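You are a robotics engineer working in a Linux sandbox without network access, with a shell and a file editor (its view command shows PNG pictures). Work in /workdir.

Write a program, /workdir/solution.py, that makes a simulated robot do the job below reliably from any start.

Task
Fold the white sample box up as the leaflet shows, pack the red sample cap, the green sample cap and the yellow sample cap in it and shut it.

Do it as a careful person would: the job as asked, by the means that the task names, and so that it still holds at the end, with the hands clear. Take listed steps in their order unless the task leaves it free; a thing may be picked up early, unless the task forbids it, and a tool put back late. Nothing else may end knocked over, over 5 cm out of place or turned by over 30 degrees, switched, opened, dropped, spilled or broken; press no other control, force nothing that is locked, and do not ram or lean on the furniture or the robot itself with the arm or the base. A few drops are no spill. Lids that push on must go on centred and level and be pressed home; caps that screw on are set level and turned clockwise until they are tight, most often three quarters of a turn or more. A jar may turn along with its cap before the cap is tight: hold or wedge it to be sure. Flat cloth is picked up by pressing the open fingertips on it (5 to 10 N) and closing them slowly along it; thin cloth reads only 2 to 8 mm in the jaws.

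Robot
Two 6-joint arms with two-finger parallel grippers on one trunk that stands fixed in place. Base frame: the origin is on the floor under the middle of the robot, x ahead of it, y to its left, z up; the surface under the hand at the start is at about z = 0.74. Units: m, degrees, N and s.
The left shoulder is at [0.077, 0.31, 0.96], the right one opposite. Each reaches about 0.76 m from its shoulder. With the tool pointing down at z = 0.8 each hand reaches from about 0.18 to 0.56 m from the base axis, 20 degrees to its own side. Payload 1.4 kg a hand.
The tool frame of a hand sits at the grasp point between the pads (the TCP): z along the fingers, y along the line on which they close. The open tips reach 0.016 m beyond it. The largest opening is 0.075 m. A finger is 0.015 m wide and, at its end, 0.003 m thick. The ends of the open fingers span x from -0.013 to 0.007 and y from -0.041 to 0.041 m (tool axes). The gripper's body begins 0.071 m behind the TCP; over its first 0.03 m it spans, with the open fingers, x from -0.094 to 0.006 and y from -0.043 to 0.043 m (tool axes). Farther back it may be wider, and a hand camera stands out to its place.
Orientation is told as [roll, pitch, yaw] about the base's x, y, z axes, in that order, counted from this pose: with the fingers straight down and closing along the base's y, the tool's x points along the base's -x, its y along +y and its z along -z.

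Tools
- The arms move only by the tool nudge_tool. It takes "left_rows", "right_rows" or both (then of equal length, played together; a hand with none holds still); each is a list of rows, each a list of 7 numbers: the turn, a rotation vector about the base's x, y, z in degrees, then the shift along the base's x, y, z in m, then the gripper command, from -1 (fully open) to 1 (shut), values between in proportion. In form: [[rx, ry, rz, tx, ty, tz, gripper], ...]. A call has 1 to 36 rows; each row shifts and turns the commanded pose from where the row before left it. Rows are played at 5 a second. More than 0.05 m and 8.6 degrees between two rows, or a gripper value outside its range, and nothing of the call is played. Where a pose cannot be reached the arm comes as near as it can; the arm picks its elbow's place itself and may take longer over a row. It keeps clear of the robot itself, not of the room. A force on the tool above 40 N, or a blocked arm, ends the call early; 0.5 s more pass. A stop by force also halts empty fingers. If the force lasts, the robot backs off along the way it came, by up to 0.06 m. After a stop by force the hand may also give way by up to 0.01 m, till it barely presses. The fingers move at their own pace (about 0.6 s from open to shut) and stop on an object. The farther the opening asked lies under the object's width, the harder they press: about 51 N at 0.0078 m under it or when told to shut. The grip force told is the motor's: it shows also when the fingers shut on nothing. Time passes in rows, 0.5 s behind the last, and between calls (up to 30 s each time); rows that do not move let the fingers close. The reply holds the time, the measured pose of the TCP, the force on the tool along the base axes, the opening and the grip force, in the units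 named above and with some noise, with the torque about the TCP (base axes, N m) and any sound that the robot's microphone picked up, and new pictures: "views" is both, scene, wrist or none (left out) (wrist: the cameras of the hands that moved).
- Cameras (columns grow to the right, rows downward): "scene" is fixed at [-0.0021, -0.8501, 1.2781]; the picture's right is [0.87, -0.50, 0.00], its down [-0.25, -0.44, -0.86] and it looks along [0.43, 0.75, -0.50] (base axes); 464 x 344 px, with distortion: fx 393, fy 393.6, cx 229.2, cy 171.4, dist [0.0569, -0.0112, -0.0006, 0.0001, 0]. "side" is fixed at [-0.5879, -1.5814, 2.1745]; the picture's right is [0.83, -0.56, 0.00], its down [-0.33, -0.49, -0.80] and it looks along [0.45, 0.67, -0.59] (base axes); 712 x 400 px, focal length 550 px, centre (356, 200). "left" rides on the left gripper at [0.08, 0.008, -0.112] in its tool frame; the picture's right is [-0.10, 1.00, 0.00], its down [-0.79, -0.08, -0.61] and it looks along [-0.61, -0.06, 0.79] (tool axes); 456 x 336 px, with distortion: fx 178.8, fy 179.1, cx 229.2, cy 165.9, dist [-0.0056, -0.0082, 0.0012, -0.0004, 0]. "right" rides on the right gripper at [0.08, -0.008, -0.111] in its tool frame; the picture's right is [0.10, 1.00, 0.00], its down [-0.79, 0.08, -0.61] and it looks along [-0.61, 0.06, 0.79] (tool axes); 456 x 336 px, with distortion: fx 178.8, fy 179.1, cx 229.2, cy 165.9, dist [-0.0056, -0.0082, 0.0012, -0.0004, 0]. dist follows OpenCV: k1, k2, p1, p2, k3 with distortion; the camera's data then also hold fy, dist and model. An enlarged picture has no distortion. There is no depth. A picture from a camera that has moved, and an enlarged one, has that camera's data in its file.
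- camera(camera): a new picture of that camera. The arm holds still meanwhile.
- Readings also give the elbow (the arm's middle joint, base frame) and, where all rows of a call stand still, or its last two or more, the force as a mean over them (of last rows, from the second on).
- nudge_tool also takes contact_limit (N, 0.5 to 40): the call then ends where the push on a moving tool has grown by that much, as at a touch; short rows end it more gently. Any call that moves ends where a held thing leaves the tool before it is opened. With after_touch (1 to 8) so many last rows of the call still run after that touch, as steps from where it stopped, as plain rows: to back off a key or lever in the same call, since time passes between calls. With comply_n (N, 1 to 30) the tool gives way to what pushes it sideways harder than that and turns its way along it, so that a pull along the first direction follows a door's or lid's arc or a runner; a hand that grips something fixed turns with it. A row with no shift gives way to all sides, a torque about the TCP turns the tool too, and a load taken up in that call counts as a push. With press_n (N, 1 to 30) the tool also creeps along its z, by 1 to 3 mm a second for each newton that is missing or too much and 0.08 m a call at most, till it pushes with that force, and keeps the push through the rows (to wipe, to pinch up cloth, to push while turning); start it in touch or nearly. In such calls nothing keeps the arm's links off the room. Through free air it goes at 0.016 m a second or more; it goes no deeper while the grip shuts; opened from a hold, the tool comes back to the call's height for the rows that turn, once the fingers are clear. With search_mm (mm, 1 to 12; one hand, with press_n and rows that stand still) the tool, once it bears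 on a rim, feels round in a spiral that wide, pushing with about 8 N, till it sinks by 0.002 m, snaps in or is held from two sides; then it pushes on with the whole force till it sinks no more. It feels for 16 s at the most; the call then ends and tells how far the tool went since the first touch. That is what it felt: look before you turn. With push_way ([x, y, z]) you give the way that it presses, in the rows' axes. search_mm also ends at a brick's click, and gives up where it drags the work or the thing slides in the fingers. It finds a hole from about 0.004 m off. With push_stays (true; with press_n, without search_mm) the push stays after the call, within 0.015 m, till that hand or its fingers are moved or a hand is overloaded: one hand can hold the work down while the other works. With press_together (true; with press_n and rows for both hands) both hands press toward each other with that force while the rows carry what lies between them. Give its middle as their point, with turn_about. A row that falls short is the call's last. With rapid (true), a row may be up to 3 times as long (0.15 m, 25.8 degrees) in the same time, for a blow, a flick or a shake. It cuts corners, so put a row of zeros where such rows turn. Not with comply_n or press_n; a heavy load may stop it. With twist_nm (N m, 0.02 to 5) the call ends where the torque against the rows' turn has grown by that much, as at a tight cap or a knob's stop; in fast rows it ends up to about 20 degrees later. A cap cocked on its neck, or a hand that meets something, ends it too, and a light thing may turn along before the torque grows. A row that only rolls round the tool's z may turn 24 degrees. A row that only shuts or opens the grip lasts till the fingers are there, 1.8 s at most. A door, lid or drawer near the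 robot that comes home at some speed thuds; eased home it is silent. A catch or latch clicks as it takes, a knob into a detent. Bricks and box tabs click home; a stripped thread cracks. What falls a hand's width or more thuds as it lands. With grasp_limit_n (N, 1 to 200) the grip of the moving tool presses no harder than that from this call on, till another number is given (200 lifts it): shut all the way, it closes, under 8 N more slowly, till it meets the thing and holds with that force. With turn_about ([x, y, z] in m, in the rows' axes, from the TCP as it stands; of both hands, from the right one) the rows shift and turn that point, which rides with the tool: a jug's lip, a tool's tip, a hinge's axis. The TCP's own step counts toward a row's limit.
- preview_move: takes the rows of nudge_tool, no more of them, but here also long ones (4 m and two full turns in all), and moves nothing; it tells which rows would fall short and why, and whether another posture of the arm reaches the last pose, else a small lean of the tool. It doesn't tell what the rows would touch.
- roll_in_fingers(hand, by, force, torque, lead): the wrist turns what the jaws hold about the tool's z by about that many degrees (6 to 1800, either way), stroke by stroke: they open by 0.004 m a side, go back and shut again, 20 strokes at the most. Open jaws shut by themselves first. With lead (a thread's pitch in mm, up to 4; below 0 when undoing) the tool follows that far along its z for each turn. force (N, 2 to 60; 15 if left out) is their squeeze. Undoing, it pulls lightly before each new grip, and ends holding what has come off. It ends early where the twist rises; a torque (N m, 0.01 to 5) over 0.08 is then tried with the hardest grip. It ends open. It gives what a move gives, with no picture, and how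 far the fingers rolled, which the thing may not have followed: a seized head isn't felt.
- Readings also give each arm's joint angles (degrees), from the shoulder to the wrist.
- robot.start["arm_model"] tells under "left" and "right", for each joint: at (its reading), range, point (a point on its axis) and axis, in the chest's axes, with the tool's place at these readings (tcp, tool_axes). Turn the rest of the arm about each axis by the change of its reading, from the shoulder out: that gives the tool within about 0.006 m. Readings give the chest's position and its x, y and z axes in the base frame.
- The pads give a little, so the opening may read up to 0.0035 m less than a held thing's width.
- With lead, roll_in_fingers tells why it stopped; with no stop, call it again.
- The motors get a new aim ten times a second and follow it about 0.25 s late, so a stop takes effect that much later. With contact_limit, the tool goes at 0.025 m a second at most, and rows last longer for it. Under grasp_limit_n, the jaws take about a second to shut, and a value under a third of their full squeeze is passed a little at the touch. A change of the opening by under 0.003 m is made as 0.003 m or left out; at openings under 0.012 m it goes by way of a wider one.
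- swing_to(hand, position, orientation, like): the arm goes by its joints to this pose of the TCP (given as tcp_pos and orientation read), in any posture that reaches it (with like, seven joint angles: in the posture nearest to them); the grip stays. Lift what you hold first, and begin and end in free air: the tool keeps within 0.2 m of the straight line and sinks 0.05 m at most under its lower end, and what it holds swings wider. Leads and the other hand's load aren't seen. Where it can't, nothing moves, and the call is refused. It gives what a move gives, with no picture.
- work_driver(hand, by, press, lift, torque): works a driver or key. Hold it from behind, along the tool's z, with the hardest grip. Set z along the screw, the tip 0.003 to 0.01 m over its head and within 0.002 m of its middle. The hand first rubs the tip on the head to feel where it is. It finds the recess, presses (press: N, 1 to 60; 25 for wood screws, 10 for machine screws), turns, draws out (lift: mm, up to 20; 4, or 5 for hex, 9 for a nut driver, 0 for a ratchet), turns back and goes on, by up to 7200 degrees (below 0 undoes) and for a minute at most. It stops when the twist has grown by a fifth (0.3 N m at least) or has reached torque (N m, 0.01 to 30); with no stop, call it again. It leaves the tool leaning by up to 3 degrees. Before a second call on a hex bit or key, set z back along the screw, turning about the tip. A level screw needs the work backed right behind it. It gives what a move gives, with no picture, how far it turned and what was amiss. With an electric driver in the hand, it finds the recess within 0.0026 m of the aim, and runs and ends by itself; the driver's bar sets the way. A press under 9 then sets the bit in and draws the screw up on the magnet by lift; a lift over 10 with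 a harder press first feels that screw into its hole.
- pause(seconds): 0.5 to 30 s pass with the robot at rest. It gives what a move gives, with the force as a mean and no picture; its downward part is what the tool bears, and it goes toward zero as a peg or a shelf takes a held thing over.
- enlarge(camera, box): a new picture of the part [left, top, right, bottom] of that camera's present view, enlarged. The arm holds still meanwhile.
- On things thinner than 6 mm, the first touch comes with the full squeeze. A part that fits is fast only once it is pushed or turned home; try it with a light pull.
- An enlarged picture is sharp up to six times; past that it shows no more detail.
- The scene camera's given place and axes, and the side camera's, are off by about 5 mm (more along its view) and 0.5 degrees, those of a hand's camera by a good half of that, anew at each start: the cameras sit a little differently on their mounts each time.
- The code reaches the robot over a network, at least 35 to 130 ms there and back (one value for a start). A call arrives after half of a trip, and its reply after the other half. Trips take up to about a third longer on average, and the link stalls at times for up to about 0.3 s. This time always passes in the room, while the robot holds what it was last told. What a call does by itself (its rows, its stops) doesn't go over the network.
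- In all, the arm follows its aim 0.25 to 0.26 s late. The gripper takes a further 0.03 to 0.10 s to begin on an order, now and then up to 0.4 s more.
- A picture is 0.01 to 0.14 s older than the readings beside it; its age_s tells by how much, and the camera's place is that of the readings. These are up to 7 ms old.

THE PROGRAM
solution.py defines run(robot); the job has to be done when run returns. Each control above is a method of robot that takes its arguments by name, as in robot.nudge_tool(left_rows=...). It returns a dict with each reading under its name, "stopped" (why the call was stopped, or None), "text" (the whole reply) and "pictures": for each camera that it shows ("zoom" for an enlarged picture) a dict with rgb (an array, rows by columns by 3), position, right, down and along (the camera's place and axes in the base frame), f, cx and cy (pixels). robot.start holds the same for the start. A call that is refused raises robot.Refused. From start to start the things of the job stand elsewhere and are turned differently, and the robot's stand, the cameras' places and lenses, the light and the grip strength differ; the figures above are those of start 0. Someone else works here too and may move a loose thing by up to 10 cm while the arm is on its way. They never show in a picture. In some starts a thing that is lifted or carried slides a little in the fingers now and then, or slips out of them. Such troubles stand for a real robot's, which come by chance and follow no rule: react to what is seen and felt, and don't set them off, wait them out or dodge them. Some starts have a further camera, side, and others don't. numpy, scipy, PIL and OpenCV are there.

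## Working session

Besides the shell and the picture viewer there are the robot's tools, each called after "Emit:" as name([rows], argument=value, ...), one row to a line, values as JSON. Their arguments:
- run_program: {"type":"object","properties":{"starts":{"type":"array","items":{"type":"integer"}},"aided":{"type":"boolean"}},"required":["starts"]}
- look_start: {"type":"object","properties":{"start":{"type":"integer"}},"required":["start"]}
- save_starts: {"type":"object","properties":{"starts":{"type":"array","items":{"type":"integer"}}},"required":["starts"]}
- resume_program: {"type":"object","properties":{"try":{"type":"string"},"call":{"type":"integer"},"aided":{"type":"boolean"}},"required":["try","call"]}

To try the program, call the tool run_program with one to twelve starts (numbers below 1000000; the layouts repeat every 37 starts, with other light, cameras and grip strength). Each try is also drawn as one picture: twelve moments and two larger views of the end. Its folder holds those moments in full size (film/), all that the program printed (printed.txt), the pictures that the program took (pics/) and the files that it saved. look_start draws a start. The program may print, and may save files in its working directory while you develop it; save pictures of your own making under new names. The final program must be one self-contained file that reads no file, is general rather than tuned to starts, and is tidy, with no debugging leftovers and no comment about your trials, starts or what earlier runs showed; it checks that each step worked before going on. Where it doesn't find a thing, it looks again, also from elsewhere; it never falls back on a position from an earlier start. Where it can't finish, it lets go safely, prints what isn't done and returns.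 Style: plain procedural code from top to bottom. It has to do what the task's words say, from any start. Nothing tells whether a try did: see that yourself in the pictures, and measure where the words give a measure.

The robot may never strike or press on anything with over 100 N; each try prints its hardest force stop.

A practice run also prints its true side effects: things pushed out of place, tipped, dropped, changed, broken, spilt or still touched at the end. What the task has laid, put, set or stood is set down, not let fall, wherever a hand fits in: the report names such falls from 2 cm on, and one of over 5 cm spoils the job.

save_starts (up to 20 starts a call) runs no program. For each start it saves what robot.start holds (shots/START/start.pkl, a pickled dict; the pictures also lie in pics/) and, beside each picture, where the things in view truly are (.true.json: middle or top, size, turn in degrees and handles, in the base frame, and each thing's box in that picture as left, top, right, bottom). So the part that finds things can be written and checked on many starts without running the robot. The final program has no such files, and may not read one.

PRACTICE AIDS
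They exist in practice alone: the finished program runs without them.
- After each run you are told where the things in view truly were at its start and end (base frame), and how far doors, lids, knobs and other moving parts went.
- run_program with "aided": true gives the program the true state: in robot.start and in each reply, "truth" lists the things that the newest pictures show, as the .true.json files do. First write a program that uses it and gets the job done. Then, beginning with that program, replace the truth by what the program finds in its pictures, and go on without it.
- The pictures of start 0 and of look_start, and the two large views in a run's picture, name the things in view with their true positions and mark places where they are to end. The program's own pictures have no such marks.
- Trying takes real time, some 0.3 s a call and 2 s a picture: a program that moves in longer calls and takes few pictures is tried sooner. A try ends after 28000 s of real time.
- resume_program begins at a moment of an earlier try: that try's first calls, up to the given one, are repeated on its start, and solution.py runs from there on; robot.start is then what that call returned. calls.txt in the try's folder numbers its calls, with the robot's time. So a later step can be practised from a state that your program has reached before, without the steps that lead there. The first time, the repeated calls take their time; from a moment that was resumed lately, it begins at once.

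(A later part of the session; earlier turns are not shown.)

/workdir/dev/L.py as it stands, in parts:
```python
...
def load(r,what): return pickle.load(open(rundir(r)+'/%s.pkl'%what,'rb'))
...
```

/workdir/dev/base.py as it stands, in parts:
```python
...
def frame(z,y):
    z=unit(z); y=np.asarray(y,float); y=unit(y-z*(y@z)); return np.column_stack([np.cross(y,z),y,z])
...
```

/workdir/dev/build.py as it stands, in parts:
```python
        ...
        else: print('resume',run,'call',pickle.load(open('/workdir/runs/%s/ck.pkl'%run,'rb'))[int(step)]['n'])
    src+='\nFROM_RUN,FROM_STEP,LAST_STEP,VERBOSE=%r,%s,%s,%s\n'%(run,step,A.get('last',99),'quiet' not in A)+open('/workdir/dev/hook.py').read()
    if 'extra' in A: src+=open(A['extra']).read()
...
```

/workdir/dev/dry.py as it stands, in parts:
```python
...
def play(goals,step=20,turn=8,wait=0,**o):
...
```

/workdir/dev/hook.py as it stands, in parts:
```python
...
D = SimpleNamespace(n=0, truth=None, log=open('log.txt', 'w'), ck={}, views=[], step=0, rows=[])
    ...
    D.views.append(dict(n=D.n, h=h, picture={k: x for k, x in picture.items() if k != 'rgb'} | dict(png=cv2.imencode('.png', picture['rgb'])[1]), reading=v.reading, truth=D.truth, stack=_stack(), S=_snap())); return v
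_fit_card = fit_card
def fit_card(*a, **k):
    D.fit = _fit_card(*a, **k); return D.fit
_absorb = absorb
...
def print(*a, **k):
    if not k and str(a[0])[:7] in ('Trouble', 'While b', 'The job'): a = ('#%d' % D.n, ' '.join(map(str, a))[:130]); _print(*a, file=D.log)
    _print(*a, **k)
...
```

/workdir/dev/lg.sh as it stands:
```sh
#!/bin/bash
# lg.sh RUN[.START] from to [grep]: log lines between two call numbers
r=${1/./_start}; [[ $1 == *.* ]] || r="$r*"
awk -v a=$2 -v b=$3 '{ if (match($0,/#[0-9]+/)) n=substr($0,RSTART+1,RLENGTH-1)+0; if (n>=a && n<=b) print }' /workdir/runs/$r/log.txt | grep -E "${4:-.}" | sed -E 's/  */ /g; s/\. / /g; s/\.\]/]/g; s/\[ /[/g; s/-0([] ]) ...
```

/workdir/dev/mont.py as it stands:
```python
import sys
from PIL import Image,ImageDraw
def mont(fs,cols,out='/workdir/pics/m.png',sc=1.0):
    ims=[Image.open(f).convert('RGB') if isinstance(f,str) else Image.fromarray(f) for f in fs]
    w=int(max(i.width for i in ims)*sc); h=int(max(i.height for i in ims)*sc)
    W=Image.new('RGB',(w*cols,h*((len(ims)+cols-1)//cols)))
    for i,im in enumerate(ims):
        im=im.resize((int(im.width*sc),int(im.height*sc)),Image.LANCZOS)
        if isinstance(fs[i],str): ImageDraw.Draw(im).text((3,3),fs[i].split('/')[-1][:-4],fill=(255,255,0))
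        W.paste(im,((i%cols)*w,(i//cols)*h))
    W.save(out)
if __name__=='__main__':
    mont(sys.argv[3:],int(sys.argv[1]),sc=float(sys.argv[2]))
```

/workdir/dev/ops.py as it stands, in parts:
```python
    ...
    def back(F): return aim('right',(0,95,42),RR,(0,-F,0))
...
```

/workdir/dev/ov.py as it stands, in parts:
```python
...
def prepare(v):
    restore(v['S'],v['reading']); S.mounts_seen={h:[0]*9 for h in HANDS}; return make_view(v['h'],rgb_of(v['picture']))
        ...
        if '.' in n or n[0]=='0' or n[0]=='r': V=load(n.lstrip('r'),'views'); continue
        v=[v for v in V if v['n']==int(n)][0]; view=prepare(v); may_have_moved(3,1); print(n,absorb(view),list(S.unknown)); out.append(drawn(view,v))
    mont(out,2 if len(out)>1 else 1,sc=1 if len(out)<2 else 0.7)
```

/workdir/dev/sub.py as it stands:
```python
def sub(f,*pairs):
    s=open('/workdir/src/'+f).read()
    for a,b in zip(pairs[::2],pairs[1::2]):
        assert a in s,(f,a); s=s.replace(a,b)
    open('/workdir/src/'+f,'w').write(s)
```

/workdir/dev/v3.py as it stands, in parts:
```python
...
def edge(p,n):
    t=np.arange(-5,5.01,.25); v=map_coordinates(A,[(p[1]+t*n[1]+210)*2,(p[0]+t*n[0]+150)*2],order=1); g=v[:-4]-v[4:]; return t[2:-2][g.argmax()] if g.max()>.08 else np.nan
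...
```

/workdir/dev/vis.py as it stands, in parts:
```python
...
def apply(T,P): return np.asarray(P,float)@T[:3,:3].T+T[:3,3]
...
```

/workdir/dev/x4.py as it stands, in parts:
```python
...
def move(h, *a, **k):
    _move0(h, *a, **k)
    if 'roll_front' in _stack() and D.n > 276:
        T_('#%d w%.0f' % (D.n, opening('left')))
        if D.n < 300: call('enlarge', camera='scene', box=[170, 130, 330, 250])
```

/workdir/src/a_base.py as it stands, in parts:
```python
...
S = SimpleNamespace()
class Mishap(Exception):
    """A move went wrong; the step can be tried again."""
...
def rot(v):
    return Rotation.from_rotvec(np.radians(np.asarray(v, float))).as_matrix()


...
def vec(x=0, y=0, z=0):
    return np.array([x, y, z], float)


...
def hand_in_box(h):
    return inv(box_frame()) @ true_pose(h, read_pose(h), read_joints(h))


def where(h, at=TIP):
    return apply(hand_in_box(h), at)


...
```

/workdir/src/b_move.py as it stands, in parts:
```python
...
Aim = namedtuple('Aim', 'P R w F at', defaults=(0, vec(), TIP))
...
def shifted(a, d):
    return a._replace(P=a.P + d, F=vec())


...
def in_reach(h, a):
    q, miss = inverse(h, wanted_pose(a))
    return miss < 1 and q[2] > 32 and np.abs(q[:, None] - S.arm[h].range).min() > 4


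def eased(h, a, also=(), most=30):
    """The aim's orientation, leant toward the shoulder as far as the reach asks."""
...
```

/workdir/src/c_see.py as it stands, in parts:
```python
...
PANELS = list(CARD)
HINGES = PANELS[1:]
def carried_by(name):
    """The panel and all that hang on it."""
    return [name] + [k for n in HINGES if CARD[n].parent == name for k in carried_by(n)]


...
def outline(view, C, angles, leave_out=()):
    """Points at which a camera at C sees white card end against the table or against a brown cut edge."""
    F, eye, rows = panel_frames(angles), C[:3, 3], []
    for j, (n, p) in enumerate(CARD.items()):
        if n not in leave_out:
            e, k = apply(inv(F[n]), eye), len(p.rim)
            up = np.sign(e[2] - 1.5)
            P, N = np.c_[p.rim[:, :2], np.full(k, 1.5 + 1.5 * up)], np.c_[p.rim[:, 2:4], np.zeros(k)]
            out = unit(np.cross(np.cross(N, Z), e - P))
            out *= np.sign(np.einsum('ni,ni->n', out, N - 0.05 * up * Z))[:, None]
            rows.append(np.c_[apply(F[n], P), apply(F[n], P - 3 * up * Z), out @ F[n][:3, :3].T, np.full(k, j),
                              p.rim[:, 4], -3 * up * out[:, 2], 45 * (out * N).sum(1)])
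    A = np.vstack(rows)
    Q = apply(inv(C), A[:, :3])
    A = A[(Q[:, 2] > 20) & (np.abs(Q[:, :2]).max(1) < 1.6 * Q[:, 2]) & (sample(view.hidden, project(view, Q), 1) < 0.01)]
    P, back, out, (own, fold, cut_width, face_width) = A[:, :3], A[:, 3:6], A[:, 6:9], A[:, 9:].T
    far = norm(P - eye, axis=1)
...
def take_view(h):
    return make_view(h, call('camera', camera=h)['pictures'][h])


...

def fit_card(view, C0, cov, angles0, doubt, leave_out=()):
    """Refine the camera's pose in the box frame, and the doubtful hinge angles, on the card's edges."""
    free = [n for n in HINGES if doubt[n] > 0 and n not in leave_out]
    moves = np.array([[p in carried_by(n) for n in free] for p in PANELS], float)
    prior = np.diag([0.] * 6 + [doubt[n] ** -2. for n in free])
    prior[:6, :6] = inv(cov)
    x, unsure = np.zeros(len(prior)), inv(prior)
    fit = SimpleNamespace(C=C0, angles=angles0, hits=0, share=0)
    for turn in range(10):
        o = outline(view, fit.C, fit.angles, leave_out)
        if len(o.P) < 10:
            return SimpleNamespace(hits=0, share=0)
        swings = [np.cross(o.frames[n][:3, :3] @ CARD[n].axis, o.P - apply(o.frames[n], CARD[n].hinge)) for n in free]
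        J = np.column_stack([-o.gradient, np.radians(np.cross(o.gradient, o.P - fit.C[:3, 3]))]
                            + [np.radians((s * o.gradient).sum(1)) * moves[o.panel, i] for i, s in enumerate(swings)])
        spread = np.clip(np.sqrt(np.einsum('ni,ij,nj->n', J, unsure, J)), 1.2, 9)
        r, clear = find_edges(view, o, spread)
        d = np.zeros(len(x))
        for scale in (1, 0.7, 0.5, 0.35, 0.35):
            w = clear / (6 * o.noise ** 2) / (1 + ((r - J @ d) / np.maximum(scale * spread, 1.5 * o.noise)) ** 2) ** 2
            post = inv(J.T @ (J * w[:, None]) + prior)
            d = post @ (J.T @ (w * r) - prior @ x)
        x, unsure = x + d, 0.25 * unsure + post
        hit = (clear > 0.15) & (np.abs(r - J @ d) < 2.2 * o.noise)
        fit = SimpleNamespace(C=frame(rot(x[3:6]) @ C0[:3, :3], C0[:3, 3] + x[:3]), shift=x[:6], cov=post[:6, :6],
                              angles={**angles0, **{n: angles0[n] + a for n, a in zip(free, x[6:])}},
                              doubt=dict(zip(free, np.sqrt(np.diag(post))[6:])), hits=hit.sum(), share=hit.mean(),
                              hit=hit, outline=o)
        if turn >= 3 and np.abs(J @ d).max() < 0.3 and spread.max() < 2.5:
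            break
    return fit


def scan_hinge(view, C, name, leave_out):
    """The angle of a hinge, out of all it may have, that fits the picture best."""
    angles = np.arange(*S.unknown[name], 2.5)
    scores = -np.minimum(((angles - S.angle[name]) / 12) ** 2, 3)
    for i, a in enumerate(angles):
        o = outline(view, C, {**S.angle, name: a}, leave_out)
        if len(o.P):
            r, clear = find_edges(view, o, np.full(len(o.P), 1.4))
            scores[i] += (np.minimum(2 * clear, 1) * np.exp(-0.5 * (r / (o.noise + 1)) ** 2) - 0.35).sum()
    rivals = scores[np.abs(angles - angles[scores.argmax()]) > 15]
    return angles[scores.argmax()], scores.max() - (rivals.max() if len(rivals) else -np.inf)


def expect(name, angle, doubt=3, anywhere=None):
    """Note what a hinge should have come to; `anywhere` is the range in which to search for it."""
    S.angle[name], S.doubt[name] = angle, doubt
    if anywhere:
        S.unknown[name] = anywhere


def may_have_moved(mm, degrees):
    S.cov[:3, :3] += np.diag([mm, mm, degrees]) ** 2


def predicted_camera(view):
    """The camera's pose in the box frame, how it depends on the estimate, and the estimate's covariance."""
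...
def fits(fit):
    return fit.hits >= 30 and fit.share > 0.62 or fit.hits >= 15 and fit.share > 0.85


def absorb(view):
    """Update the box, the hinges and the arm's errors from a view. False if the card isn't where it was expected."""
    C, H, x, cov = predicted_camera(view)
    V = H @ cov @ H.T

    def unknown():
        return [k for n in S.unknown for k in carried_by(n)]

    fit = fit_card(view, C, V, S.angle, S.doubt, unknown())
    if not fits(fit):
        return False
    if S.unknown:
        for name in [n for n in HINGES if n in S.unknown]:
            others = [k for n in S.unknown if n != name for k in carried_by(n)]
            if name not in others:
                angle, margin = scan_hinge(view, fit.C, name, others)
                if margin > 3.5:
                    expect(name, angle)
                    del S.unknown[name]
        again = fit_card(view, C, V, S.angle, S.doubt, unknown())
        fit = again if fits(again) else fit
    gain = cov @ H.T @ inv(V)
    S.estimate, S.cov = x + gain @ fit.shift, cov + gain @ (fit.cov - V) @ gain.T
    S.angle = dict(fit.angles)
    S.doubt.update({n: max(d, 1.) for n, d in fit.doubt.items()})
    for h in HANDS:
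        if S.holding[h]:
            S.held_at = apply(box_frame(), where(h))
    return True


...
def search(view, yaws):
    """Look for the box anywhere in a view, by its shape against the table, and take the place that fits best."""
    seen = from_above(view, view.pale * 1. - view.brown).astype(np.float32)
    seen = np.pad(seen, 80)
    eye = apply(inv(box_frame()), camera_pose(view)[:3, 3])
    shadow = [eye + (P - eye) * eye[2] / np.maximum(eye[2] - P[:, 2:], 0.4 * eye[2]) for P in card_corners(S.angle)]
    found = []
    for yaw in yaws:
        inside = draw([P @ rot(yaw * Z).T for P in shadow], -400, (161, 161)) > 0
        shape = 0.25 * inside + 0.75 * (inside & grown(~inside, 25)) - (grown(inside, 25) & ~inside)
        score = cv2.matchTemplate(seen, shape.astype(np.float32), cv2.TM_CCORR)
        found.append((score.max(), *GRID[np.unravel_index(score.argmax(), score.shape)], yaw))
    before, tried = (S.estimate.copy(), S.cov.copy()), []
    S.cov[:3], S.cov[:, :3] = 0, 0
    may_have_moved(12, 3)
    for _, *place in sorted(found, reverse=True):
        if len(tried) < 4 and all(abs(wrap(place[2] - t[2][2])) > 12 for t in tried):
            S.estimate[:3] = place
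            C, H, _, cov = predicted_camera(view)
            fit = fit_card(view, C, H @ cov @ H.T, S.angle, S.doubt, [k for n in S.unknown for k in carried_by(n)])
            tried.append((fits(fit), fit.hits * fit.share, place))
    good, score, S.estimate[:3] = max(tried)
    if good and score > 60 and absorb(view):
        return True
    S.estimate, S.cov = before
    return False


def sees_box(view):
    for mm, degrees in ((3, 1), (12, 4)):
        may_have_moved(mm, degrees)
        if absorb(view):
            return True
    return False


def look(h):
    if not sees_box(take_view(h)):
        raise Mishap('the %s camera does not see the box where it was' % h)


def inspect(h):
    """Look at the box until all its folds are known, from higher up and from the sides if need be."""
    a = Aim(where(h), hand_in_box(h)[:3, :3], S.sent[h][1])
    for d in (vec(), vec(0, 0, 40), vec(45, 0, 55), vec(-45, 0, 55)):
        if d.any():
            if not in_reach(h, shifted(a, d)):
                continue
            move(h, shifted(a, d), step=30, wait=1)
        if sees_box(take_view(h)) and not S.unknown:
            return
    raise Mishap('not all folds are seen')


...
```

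```bash
cd /workdir; W=200 dev/lg.sh 087.4 84 130 'SEE|Trouble|STOP|===='; W=200 dev/lg.sh 087.14 165 172 'SEE|Trouble|STOP|====';  W=200 dev/lg.sh 087.4 262 285 'SEE|Trouble|STOP|====' | sed -E 's/rs=.*lbe=[0-9]+//'; W=200 dev/lg.sh 087.14 244 300 'SEE|Trouble|STOP|===='| sed -E 's/rs=.*lbe=[0-9]+//'
```

```text
#86 SEE r crease/pinch/inspect/sees_box ok 59/0.69 box 419,-119,178 (423,-129,179) rs=89 ls=10?(0) rfe=-40 rbe=-41
#88 SEE r crease/pinch/inspect/sees_box ok 103/0.84 box 414,-122,179 (423,-129,179) rs=89 ls=10?(0) rfe=-40 rbe=-41
#88 Trouble before a side is up: not all folds are seen
#94 SEE l recover/find_box ok 216/0.98 box 407,-126,179 (423,-129,179) rs=89 rfe=-40 rbe=-41
#96 SEE r recover/find_box ok 395/0.97 box 409,-127,179 (423,-129,179) rs=90 rfe=-40 rbe=-40
#98 SEE r recover/find_box ok 331/0.97 box 409,-126,179 (423,-129,179) rs=90 rfe=-40 rbe=-40
#100 SEE l recover/find_box ok 424/0.97 box 409,-126,179 (423,-129,179) rs=90 rfe=-40 rbe=-40
#103 SEE r crease/pinch/look/sees_box ok 130/0.94 box 408,-125,179 (423,-129,179) rs=90 rfe=-40 rbe=-40
#112 SEE r crease/pinch/inspect/sees_box NO 33/0.37 box 408,-125,179 (425,-129,179) rs=90 ls=10?(0) rfe=-40 rbe=-40
#112 SEE r crease/pinch/inspect/sees_box NO 37/0.41 box 408,-125,179 (425,-129,179) rs=90 ls=10?(0) rfe=-40 rbe=-40
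#114 SEE r crease/pinch/inspect/sees_box ok 108/0.86 box 411,-126,179 (425,-129,179) rs=90 ls=10?(0) rfe=-40 rbe=-40
#114 Trouble before a side is up: not all folds are seen
#120 SEE l recover/find_box ok 208/0.97 box 409,-127,179 (425,-129,179) rs=90 rfe=-40 rbe=-40
#122 SEE r recover/find_box ok 396/0.97 box 411,-127,179 (425,-129,179) rs=90 rfe=-40 rbe=-40
#124 SEE r recover/find_box ok 328/0.96 box 411,-127,179 (425,-129,179) rs=90 rfe=-40 rbe=-40
#126 SEE l recover/find_box ok 424/0.97 box 411,-127,179 (425,-129,179) rs=90 rfe=-40 rbe=-40
#129 SEE r crease/pinch/look/sees_box ok 130/0.94 box 411,-125,179 (425,-129,179) rs=90 rfe=-40 rbe=-40
#167 SEE r crease/pinch/inspect/sees_box ok 122/0.72 box 426,-171,177 (419,-177,178) rs=90 ls=12(16) rfe=-40 rbe=-41
#169 SEE l side_hand/hold/look/sees_box NO 61/0.14 box 426,-171,177 (419,-177,178) rs=90 ls=12(16) rfe=-40 rbe=-41
#169 SEE l side_hand/hold/look/sees_box NO 175/0.42 box 426,-171,177 (419,-177,178) rs=90 ls=12(16) rfe=-40 rbe=-41
#169 Trouble before a side is up: the left camera does not see the box where it was
#270 SEE r crease/pinch/inspect/sees_box NO 23/0.24 box 391,-121,178 (404,-126,178)  wt=0(5) iw=10?(-0)
#270 SEE r crease/pinch/inspect/sees_box NO 16/0.17 box 391,-121,178 (404,-126,178)  wt=0(5) iw=10?(-0)
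#270 Trouble before the inner wall is off the table: not all folds are seen
#276 SEE l recover/find_box ok 80/0.99 box 388,-124,178 (404,-126,178)  wt=0(5) iw=6(-0)
#278 SEE r recover/find_box ok 346/0.95 box 389,-124,178 (404,-126,178)  iw=6
#280 SEE r recover/find_box ok 353/0.90 box 390,-124,178 (404,-126,178)  iw=6(-0)
#282 SEE l recover/find_box ok 315/0.95 box 389,-124,178 (404,-126,178)  wt=0(5) iw=6(-0)
#285 SEE r crease/pinch/look/sees_box ok 163/0.99 box 390,-123,178 (404,-126,178)  wt=0(5) iw=6(-0)
#244 SEE r fold_ear/inspect/sees_box ok 246/0.94 box 402,-179,176 (417,-178,176) 
==== step 7 call 244 the inner wall is off the table
#248 SEE r crease/pinch/look/sees_box ok 204/0.99 box 402,-178,176 (417,-178,176) 
#257 SEE r crease/pinch/inspect/sees_box ok 143/1.00 box 401,-177,176 (417,-178,176) 
#259 SEE r crease/pinch/look/sees_box ok 207/1.00 box 402,-179,176 (417,-178,176) 
#268 SEE r crease/pinch/inspect/sees_box ok 144/1.00 box 401,-175,176 (418,-177,176)  iw=-1
#270 SEE r crease/pinch/look/sees_box ok 211/0.99 box 402,-177,176 (418,-177,176) 
#279 SEE r crease/pinch/inspect/sees_box ok 146/1.00 box 402,-175,176 (417,-177,176) 
#281 SEE r crease/pinch/look/sees_box ok 209/0.99 box 402,-177,176 (417,-177,176) 
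#290 SEE r crease/pinch/inspect/sees_box ok 142/1.00 box 403,-173,176 (416,-177,177)  iw=6
#290 Trouble before the inner wall is off the table: a panel does not come up
#296 SEE l recover/find_box ok 85/0.94 box 398,-181,176 (416,-177,177)  iw=7
#298 SEE r recover/find_box ok 394/0.91 box 400,-180,176 (416,-177,177)  iw=7
#300 SEE r recover/find_box ok 380/0.90 box 400,-180,177 (416,-177,177)  iw=7
```

```bash
cd /workdir; W=200 dev/lg.sh 087.14 246 292 'pinch' | grep -v SEE | sed 's/crease\///'; W=200 dev/lg.sh 087.4 73 88 'pinch' | grep -v SEE| sed 's/crease\///';  W=200 dev/lg.sh 087.4 128 142 'pinch' | sed 's/crease\///';  python3 dev/ov.py 087.4 86 88 112 270 087.14 167 169
```

```text
 #247 pinch/travel r [44 -169 70] w75 F[0 -1 0]
 #249 pinch/settle r [44 -168 13] w75 F[0 0 0]
 #250 pinch/settle r [45 -168 11] w75 F[1 1 0]
 #251 crease_inner/pinch r [44 -167 0] w75 F[-1 -1 2]
 #252 crease_inner/pinch r [45 -168 -4] w75 F[0 0 21]
 #253 crease_inner/pinch r [44 -167 -4] w68 F[0 -1 19]
 #254 crease_inner/pinch r [45 -153 10] w43 F[-1 -1 16]
 #255 crease_inner/pinch r [44 -166 24] w74 F[-1 0 6]
 #256 crease_inner/pinch r [44 -219 85] w75 F[1 1 0]
 #258 pinch/travel r [46 -169 66] w75 F[-1 0 0]
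 #260 pinch/settle r [45 -170 13] w75 F[0 0 0]
 #261 pinch/settle r [46 -167 10] w75 F[1 1 1]
 #262 crease_inner/pinch r [46 -168 0] w75 F[1 1 4]
 #263 crease_inner/pinch r [45 -168 -4] w74 F[1 2 17]
 #264 crease_inner/pinch r [45 -168 -4] w69 F[0 0 18]
 #265 crease_inner/pinch r [46 -154 10] w40 F[0 -2 15]
 #266 crease_inner/pinch r [44 -168 24] w75 F[1 -1 4]
 #267 crease_inner/pinch r [43 -222 87] w75 F[1 3 0]
 #269 pinch/travel r [46 -169 68] w75 F[0 -2 0]
 #271 pinch/settle r [46 -170 13] w75 F[0 1 0]
 #272 pinch/settle r [44 -166 9] w75 F[0 0 0]
 #273 crease_inner/pinch r [44 -167 0] w75 F[1 1 1]
 #274 crease_inner/pinch r [43 -168 -4] w75 F[1 2 18]
 #275 crease_inner/pinch r [43 -171 -5] w62 F[1 1 18]
 #276 crease_inner/pinch r [44 -157 7] w34 F[-1 -1 15]
 #277 crease_inner/pinch r [43 -173 23] w74 F[1 -1 4]
 #278 crease_inner/pinch r [45 -226 85] w75 F[1 2 -1]
 #280 pinch/travel r [46 -167 66] w75 F[-1 -1 -1]
 #282 pinch/settle r [44 -171 13] w75 F[0 0 0]
 #283 pinch/settle r [45 -167 8] w75 F[0 2 -1]
 #284 crease_inner/pinch r [45 -168 1] w75 F[1 0 3]
 #285 crease_inner/pinch r [45 -169 -4] w74 F[1 3 19]
 #286 crease_inner/pinch r [45 -175 -5] w55 F[0 0 19]
 #287 crease_inner/pinch r [47 -169 13] w54 F[0 -3 18]
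 #288 crease_inner/pinch r [47 -178 23] w74 F[0 0 3]
 #289 crease_inner/pinch r [46 -233 84] w75 F[2 2 -1]
 #76 pinch/travel r [-106 51 72] w75 F[0 0 1]
 #78 pinch/settle r [-107 51 14] w75 F[0 0 0]
 #79 pinch/settle r [-105 50 11] w75 F[0 0 0]
 #80 fold_side/pinch r [-104 51 3] w75 F[-1 0 4]
 #81 fold_side/pinch r [-103 50 -2] w75 F[-1 0 21]
 #82 fold_side/pinch r [-102 50 -2] w69 F[-1 0 20]
 #83 fold_side/pinch r [-82 53 7] w35 F[0 0 17]
 #84 fold_side/pinch r [-102 53 22] w75 F[0 0 4]
 #85 fold_side/pinch r [-152 48 84] w75 F[-1 -1 0]
 #87 pinch/inspect r [-106 49 138] w75 F[-1 0 0]
 #128 pinch/travel r [-107 55 73] w75 F[0 0 0]
#129 SEE r pinch/look/sees_box ok 130/0.94 box 411,-125,179 (425,-129,179) rs=90 rfe=-40 rbe=-40
 #130 pinch/settle r [-107 51 16] w75 F[0 0 0]
 #131 pinch/settle r [-107 50 10] w75 F[0 -1 1]
 #132 fold_side/pinch r [-104 51 2] w75 F[0 -1 4]
 #133 fold_side/pinch r [-104 52 -2] w75 F[2 0 20]
 #134 fold_side/pinch r [-105 53 -2] w66 F[0 0 19]
 #135 fold_side/pinch r [-89 54 8] w38 F[1 -2 16]
 #136 fold_side/pinch r [-106 54 21] w74 F[-1 -1 3]
 #137 fold_side/pinch r [-161 51 89] w74 F[2 0 0]
#138 SEE r pinch/inspect/sees_box NO 35/0.39 box 411,-125,179 (427,-129,179) rs=90 ls=10?(4) rfe=-40 rbe=-40
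#138 SEE r pinch/inspect/sees_box NO 36/0.40 box 411,-125,179 (427,-129,179) rs=90 ls=10?(4) rfe=-40 rbe=-40
 #139 pinch/inspect r [-110 54 137] w74 F[-3 -1 0]
#140 SEE r pinch/inspect/sees_box ok 169/0.91 box 409,-126,179 (427,-129,179) rs=90 ls=0(4) rfe=-40 rbe=-40
 #141 pinch/travel r [-103 53 73] w74 F[0 0 0]
#142 SEE r pinch/look/sees_box ok 135/0.93 box 412,-125,179 (427,-129,179) rs=90 ls=1 rfe=-40 rbe=-40
86 True [('side', -1)]
88 True [('side', -1)]
112 False [('side', -1)]
270 False ['inner']
167 True []
169 False []
```

View /workdir/pics/m.png

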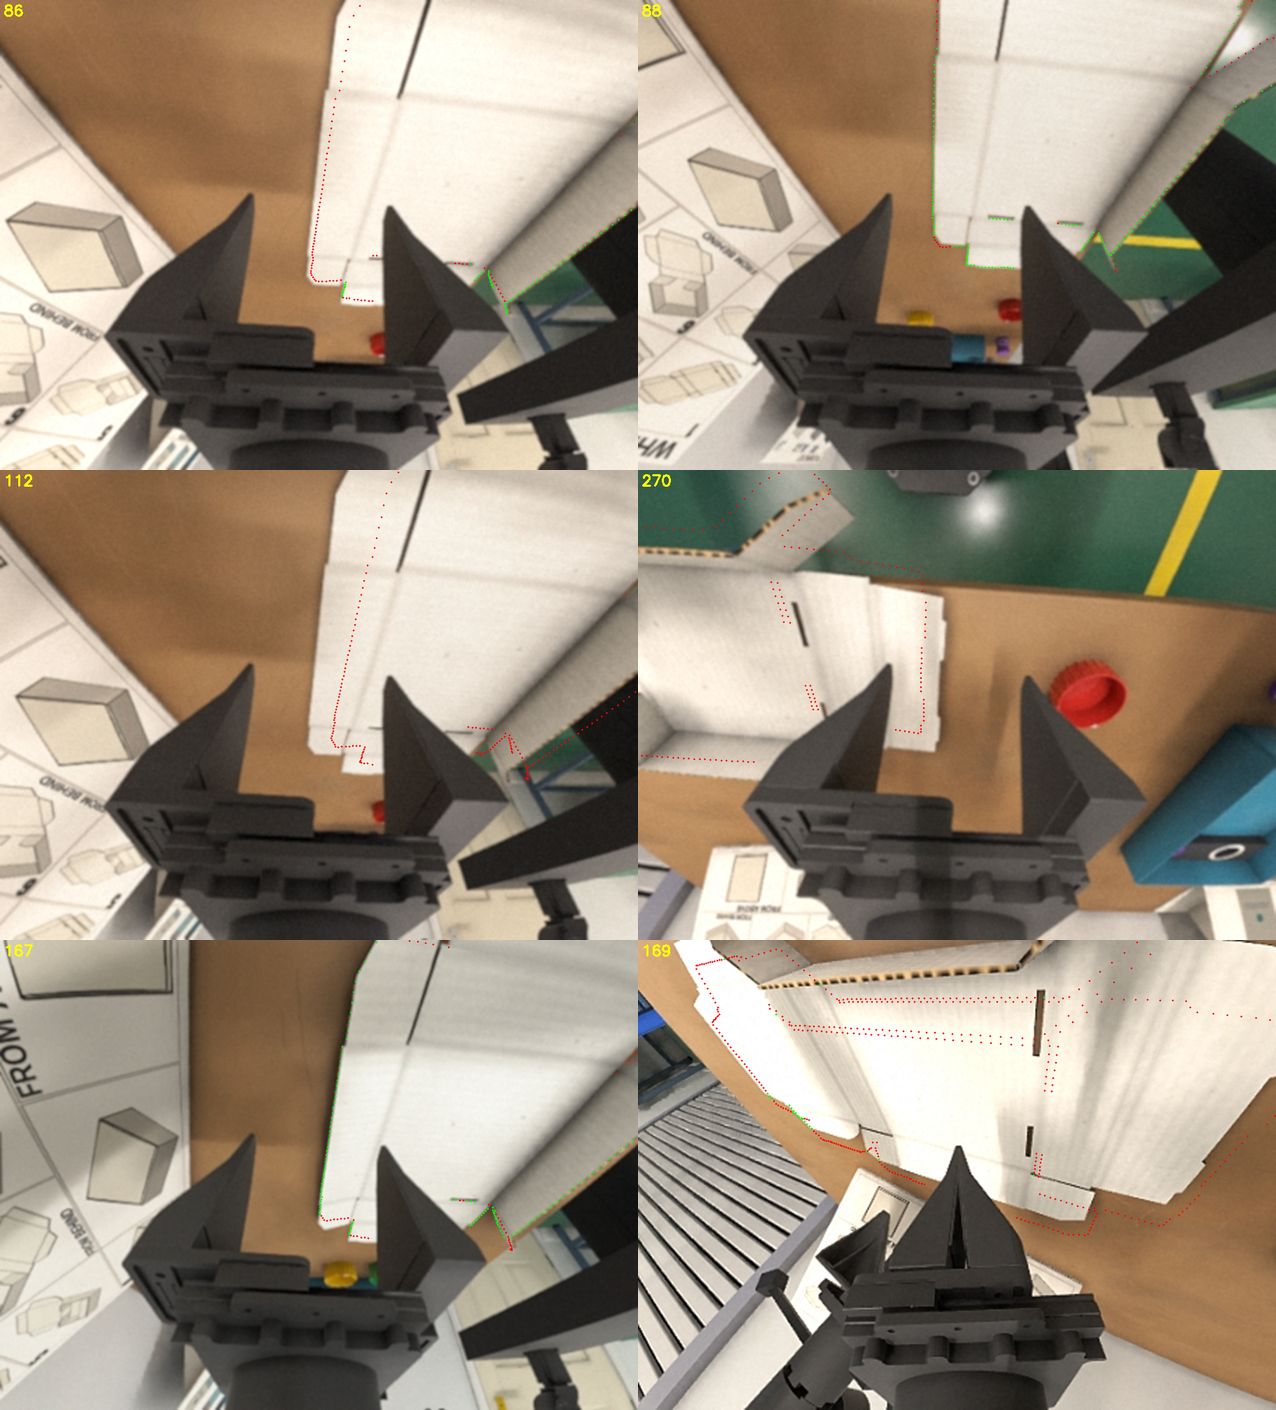

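```bash
cd /workdir; cat > dev/pn.py <<'E'
"""pn.py RUN...: all pinches: opening after closing and after tilting, the tilt, the true angle after"""
exec(open('/workdir/dev/L.py').read())
import re
for r in sys.argv[1:]:
  for d in sorted(glob.glob('runs/%s*'%r)):
    try: R=pickle.load(open(d+'/rows.pkl','rb')); V={v['n']:v for v in pickle.load(open(d+'/views.pkl','rb'))}
    except Exception: continue
    out=[]
    for i,row in enumerate(R):
        if row[2].endswith('pinch') and row[3].get('grasp_limit_n',200)<100 and i+4<len(R):
            k=[n for n in V if n>row[0]]
            if not k: continue
            v=V[min(k)]; s=pickle.loads(v['S']); name=[n for n in s['unknown']]
            short={('side',1):'rs',('side',-1):'ls','inner':'iw','flap':'lf',('wing',1):'rlw',('wing',-1):'llw'}[name[0]]
            T=v['truth'] or {}; t=T.get(short,{}).get('now',np.nan)+(T.get('wt',{}).get('now',0) if short=='iw' else 0)
            out.append('%s:%.0f>%.0f=%.0f'%(short,row[4]['right_gripper_width']*1000,R[i+1][4]['right_gripper_width']*1000,t))
    if out: print(d[5:],*out)
E
python3 dev/pn.py 07 08
```

```text
081_start2 rlw:66>51=12
082_start2 rlw:67>62=15 llw:61>43=7 llw:54>47=16 lf:62>54=14
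083_start13 rs:62>37=0 rs:63>46=10
083_start14 rs:64>41=11
086_start0 ls:64>43=11 ls:61>47=17
086_start13 rs:66>33=11 ls:67>51=11 ls:63>48=17
086_start14 rs:66>47=11 ls:63>44=11 ls:58>46=15
086_start4 ls:69>43=8 ls:57>47=14
087_start0 ls:67>52=12 iw:69>27=5 iw:67>54=6 iw:61>54=12
087_start1 ls:66>48=10 ls:62>47=15 iw:68>31=0 iw:64>43=0 iw:61>53=6 iw:58>53=11 llw:64>30=2 llw:61>39=15 lf:66>55=16
087_start10 rs:65>46=10 rs:66>50=17 ls:64>30=0 ls:60>36=8 iw:69>46=0 iw:61>49=8 iw:60>48=14
087_start13 rs:67>50=10 rs:63>48=16 ls:67>39=9 iw:70>49=4 iw:59>53=10 iw:66>51=14
087_start14 rs:66>40=11 rs:65>49=18 ls:65>51=11 ls:63>47=16 iw:68>43=0 iw:69>40=0 iw:62>34=0 iw:55>54=7 iw:67>49=10
087_start4 ls:69>35=0 ls:66>40=0 ls:66>38=4 ls:62>47=12 iw:68>36=5 iw:67>52=9 iw:64>50=12
```

```bash
cd /workdir; cp -r src /tmp/src_087; cat > /tmp/e.py <<'E'
exec(open('/workdir/dev/sub.py').read())
sub('c_see.py',
'''        if n not in leave_out:
            e, k = apply(inv(F[n]), eye), len(p.rim)
            up = np.sign(e[2] - 1.5)
''','''        e, k = apply(inv(F[n]), eye), len(p.rim)
        up = np.sign(e[2] - 1.5)
        if n not in leave_out and up * F[n][2, 2] > -0.4:
''',
'''"""Points at which a camera at C sees white card end against the table or against a brown cut edge."""''',
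'''"""Points at which a camera at C sees white card end against the table or a cut edge. Undersides are too dark."""''',
'''def fit_card(view, C0, cov, angles0, doubt, leave_out=()):
    """Refine the camera's pose in the box frame, and the doubtful hinge angles, on the card's edges."""
    free = [n for n in HINGES if doubt[n] > 0 and n not in leave_out]
    moves = np.array([[p in carried_by(n) for n in free] for p in PANELS], float)
    prior = np.diag([0.] * 6 + [doubt[n] ** -2. for n in free])
    prior[:6, :6] = inv(cov)
    x, unsure = np.zeros(len(prior)), inv(prior)
    fit = SimpleNamespace(C=C0, angles=angles0, hits=0, share=0)
    for turn in range(10):
        o = outline(view, fit.C, fit.angles, leave_out)
        if len(o.P) < 10:
            return SimpleNamespace(hits=0, share=0)
''','''def unknown_panels(but=None):
    return [k for n in S.unknown if n != but for k in carried_by(n)]


def fit_card(view, C0, cov, seed=0):
    """Refine the camera's pose in the box frame, and the doubtful hinge angles, on the card's edges.

    With a seed the fit begins at a random one of the likely poses.
    """
    leave_out = unknown_panels()
    free = [n for n in HINGES if S.doubt[n] > 0 and n not in leave_out]
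    moves = np.array([[p in carried_by(n) for n in free] for p in PANELS], float)
    prior = np.diag([0.] * 6 + [S.doubt[n] ** -2. for n in free])
    prior[:6, :6] = inv(cov)
    unsure = inv(prior)
    x = bool(seed) * np.linalg.cholesky(unsure) @ np.random.default_rng(seed).normal(size=len(prior))

    def posed(x):
        return SimpleNamespace(C=frame(rot(x[3:6]) @ C0[:3, :3], C0[:3, 3] + x[:3]), shift=x[:6], hits=0, share=0, score=0,
                               angles={**S.angle, **{n: S.angle[n] + a for n, a in zip(free, x[6:])}})

    fit = posed(x)
    for turn in range(10):
        o = outline(view, fit.C, fit.angles, leave_out)
        if len(o.P) < 10:
            return fit
''',
'''        hit = (clear > 0.15) & (np.abs(r - J @ d) < 2.2 * o.noise)
        fit = SimpleNamespace(C=frame(rot(x[3:6]) @ C0[:3, :3], C0[:3, 3] + x[:3]), shift=x[:6], cov=post[:6, :6],
                              angles={**angles0, **{n: angles0[n] + a for n, a in zip(free, x[6:])}},
                              doubt=dict(zip(free, np.sqrt(np.diag(post))[6:])), hits=hit.sum(), share=hit.mean(),
                              hit=hit, outline=o)
        if turn >= 3 and np.abs(J @ d).max() < 0.3 and spread.max() < 2.5:
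            break
    return fit
''','''        fit = posed(x)
        if turn >= 3 and np.abs(J @ d).max() < 0.3 and spread.max() < 2.5:
            break
    hit = (clear > 0.15) & (np.abs(r - J @ d) < 2.2 * o.noise)
    fit.cov, fit.doubt = post[:6, :6], dict(zip(free, np.sqrt(np.diag(post))[6:]))
    fit.hits, fit.share, fit.score = hit.sum(), hit.mean(), hit.sum() - (~hit).sum() - x @ prior @ x
    return fit
''',
'''def scan_hinge(view, C, name, leave_out):''','''def scan_hinge(view, C, name):''',
'''{**S.angle, name: a}, leave_out)''','''{**S.angle, name: a}, unknown_panels(but=name))''',
'''    C, H, x, cov = predicted_camera(view)
    V = H @ cov @ H.T

    def unknown():
        return [k for n in S.unknown for k in carried_by(n)]

    fit = fit_card(view, C, V, S.angle, S.doubt, unknown())
    if not fits(fit):
        return False
    if S.unknown:
        for name in [n for n in HINGES if n in S.unknown]:
            others = [k for n in S.unknown if n != name for k in carried_by(n)]
            if name not in others:
                angle, margin = scan_hinge(view, fit.C, name, others)
                if margin > 3.5:
                    expect(name, angle)
                    del S.unknown[name]
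        again = fit_card(view, C, V, S.angle, S.doubt, unknown())
        fit = again if fits(again) else fit
    gain = cov @ H.T @ inv(V)
    S.estimate, S.cov = x + gain @ fit.shift, cov + gain @ (fit.cov - V) @ gain.T
''','''    C, H, x, cov = predicted_camera(view)
    fit = best_fit(view, C, H, cov)
    if not fits(fit):
        return False
    scanned = [n for n in HINGES if n in S.unknown]
    for name in scanned:
        if name not in unknown_panels(but=name):
            angle, margin = scan_hinge(view, fit.C, name)
            if margin > 3.5:
                expect(name, angle)
                del S.unknown[name]
    if len(S.unknown) < len(scanned):
        again = best_fit(view, C, H, cov)
        fit = again if fits(again) else fit
    V = H @ fit.prior @ H.T
    gain = fit.prior @ H.T @ inv(V)
    S.estimate, S.cov = x + gain @ fit.shift, fit.prior + gain @ (fit.cov - V) @ gain.T
''',
'''def absorb(view):''','''def best_fit(view, C, H, cov):
    """Fit the card where it should be; if that isn't clearly right, also from other guesses and as if it had slid."""
    best = None
    for seed, (mm, degrees) in enumerate([(2, 0.7)] * 4 + [(14, 4)] * 20):
        prior = cov + np.diag(np.r_[mm, mm, degrees, np.zeros(len(cov) - 3)] ** 2)
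        fit = fit_card(view, C, H @ prior @ H.T, seed * (seed != 4))
        fit.prior, fit.score = prior, fit.score - 0.7 * mm - 3 * bool(seed)
        if best is None or (fits(fit), fit.score) > (fits(best), best.score):
            best = fit
        if best.share > 0.88 and best.hits > 60:
            break
    return best


def absorb(view):''',
'''            fit = fit_card(view, C, H @ cov @ H.T, S.angle, S.doubt, [k for n in S.unknown for k in carried_by(n)])''',
'''            fit = fit_card(view, C, H @ cov @ H.T)''',
'''def sees_box(view):
    for mm, degrees in ((3, 1), (12, 4)):
        may_have_moved(mm, degrees)
        if absorb(view):
            return True
    return False


def look(h):
    if not sees_box(take_view(h)):
        raise Mishap('the %s camera does not see the box where it was' % h)


def inspect(h):
    """Look at the box until all its folds are known, from higher up and from the sides if need be."""
    a = Aim(where(h), hand_in_box(h)[:3, :3], S.sent[h][1])
    for d in (vec(), vec(0, 0, 40), vec(45, 0, 55), vec(-45, 0, 55)):
        if d.any():
            if not in_reach(h, shifted(a, d)):
                continue
            move(h, shifted(a, d), step=30, wait=1)
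        if sees_box(take_view(h)) and not S.unknown:
            return
    raise Mishap('not all folds are seen')
''','''def look(h, all_folds=False):
    """Look at the box, from higher up and from the sides if need be, and come back."""
    start, here = S.sent[h], Aim(where(h), hand_in_box(h)[:3, :3], S.sent[h][1])
    for d in (vec(), vec(0, 0, 40), vec(45, 0, 55), vec(-45, 0, 55)):
        if d.any():
            a = shifted(here, d)._replace(R=eased(h, shifted(here, d), most=18))
            if not in_reach(h, a):
                continue
            move(h, a, step=30, wait=1)
        if absorb(take_view(h)) and not (all_folds and S.unknown):
            if d.any() and not all_folds:
                play({h: [start]}, wait=1)
            return
    raise Mishap('the %s camera does not see the box and its folds' % h)


def inspect(h):
    look(h, all_folds=True)
''')
s=open('/workdir/dev/hook.py').read()
s=s.replace('''_fit_card = fit_card
def fit_card(*a, **k):
    D.fit = _fit_card(*a, **k); return D.fit''','''_best_fit = best_fit
def best_fit(*a, **k):
    D.fit = _best_fit(*a, **k); return D.fit''')
open('/workdir/dev/hook.py','w').write(s)
E
python3 /tmp/e.py
cat > dev/v7.py <<'E'
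"""v7.py RUN...: refit all recorded views; list the weak ones and the wrong angles"""
exec(open('/workdir/dev/ov.py').read().split("if __name__")[0])
from multiprocessing import Pool
SH={('side',1):'rs',('side',-1):'ls',('ear',1,-1):'rfe',('ear',1,1):'rbe',('ear',-1,-1):'lfe',('ear',-1,1):'lbe','front':'fw','top':'wt','inner':'iw','back':'bw','lid':'l','flap':'lf',('wing',1):'rlw',('wing',-1):'llw'}
_b=best_fit; L=[0]
def best_fit(*a): L[0]=_b(*a); return L[0]
def job(d):
    out=[];n=0
    for v in pickle.load(open(d+'/views.pkl','rb')):
        if v['n']<12 or 'cap' in v['stack'] or 'recover' in v['stack'] or 'survey' in v['stack']: continue
        view=prepare(v); pinch='pinch/inspect' in v['stack']; names=list(S.unknown)
        if pinch and os.environ.get('P'):
            for k in names: expect(k,8,8)
            S.unknown={}
        ok=absorb(view); n+=1; T=v['truth'] or {}
        def t(k): return T.get(SH[k],{}).get('now',np.nan)+(T.get('wt',{}).get('now',0) if k=='inner' and pinch else 0)
        bad=['%s=%.0f%s(%.0f)~%.1f'%(SH[k],S.angle[k],'?'*(k in S.unknown),t(k),S.doubt[k]) for k in names if k in S.unknown or abs(S.angle[k]-t(k))>(2.5 if pinch else 6)]
        if (not ok or L[0].share<0.78 or bad) and (pinch or not os.environ.get('P')): out.append('%s #%d %s %s %d/%.2f %s'%(d[9:],v['n'],'/'.join(v['stack'].split('/')[-5:-2])[-32:],'ok' if ok else 'NO',L[0].hits,L[0].share,' '.join(bad)))
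    return n,out
R=Pool(2).map(job,[d for r in sys.argv[1:] for d in sorted(glob.glob('runs/%s*'%r))])
for n,o in R: print(*o,sep='\n') if o else 0
print(sum(n for n,o in R),'views')
E
time python3 dev/v7.py 087; P=1 python3 dev/v7.py 087 086
```

```text
start0 #300 roll_front ok 151/0.75 fw=90?(52)~3.0 wt=81?(53)~3.0 iw=98?(66)~3.0
start0 #302 roll_front ok 175/0.83 wt=83(53)~3.0 iw=98?(66)~3.0
start0 #304 roll_front ok 185/0.89 wt=97(53)~3.0 iw=98?(66)~3.0
start0 #318 go_to/carry ok 258/0.75 
start0 #336 go_to/carry ok 254/0.76 
start0 #356 go_to/carry ok 265/0.74 
start1 #322 roll_front ok 46/0.68 
start1 #433 fold_wing/side_hand/hold ok 261/0.77 
start10 #67 fold_side/crease/pinch ok 114/0.96 rs=8(10)~2.2
start10 #114 fold_side/crease/pinch ok 138/0.89 ls=6(0)~2.4
start10 #125 fold_side/crease/pinch ok 141/0.90 ls=11(8)~2.1
start10 #149 fold_side ok 211/0.91 lfe=-39?(-30)~3.0
start13 #67 fold_side/crease/pinch ok 106/0.91 rs=1(10)~2.7
start13 #78 fold_side/crease/pinch ok 110/0.97 rs=13(16)~2.2
start13 #115 fold_side/crease/pinch ok 140/0.92 ls=14(9)~2.0
start13 #138 fold_side ok 232/0.90 lbe=-39?(-38)~3.0
start13 #210 crease_inner/crease/pinch ok 137/0.99 iw=11(14)~1.6
start14 #108 fold_side/crease/pinch ok 116/0.97 rs=8(11)~2.2
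start14 #156 fold_side/crease/pinch ok 123/0.75 ls=-0(11)~2.8
start14 #167 fold_side/crease/pinch ok 122/0.72 ls=12(16)~2.5
start14 #392 roll_front ok 45/0.70 
start14 #432 roll_front ok 44/0.70 
start4 #86 fold_side/crease/pinch ok 61/0.71 ls=10?(0)~3.0
start4 #88 fold_side/crease/pinch ok 102/0.84 ls=10?(0)~3.0
start4 #112 fold_side/crease/pinch ok 62/0.68 ls=10?(0)~3.0
start4 #114 fold_side/crease/pinch ok 108/0.86 ls=10?(0)~3.0
start4 #138 fold_side/crease/pinch ok 63/0.73 ls=10?(4)~3.0
start4 #140 fold_side/crease/pinch ok 169/0.91 ls=0(4)~2.3
start4 #151 fold_side/crease/pinch ok 113/0.75 ls=-0(12)~2.9
start4 #153 fold_side/crease/pinch ok 158/0.85 ls=17(12)~2.4
start4 #270 crease_inner/crease/pinch NO 43/0.45 iw=10?(5)~3.0
start4 #294 crease_inner/crease/pinch ok 99/0.71 iw=2(9)~2.8
start4 #383 roll_front ok 39/0.71 
start4 #403 roll_front ok 39/0.71 
start4 #423 roll_front ok 57/0.74 
307 views
start10 #77 fold_side/crease/pinch ok 115/0.97 rs=14(17)~2.9
start13 #78 fold_side/crease/pinch ok 110/0.97 rs=13(16)~3.0
start13 #115 fold_side/crease/pinch ok 141/0.92 ls=12(9)~2.6
start13 #210 crease_inner/crease/pinch ok 137/0.99 iw=11(14)~1.8
start14 #119 fold_side/crease/pinch ok 114/0.97 rs=15(18)~2.9
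start14 #156 fold_side/crease/pinch ok 123/0.75 ls=5(11)~5.4
start14 #167 fold_side/crease/pinch ok 121/0.72 ls=8(16)~4.3
start4 #86 fold_side/crease/pinch ok 121/0.80 ls=6(0)~4.9
start4 #138 fold_side/crease/pinch ok 111/0.76 ls=-4(4)~6.0
start4 #151 fold_side/crease/pinch ok 111/0.73 ls=4(12)~5.3
start4 #153 fold_side/crease/pinch ok 166/0.89 ls=10(12)~3.1
start4 #270 crease_inner/crease/pinch NO 54/0.39 iw=8(5)~8.0
start4 #294 crease_inner/crease/pinch ok 100/0.72 iw=4(9)~4.9
401 views
real	1m16.436s
user	2m14.305s
sys	0m0.234s
```

```bash
cd /workdir; sed -i 's/view=prepare(v); may_have_moved(3,1); print/view=prepare(v); print/' dev/ov.py; python3 dev/ov.py 087.4 270 294 151 087.14 156 087.1 322 433
```

```text
270 False ['inner']
294 True []
151 True []
156 True []
322 True []
433 True []
```

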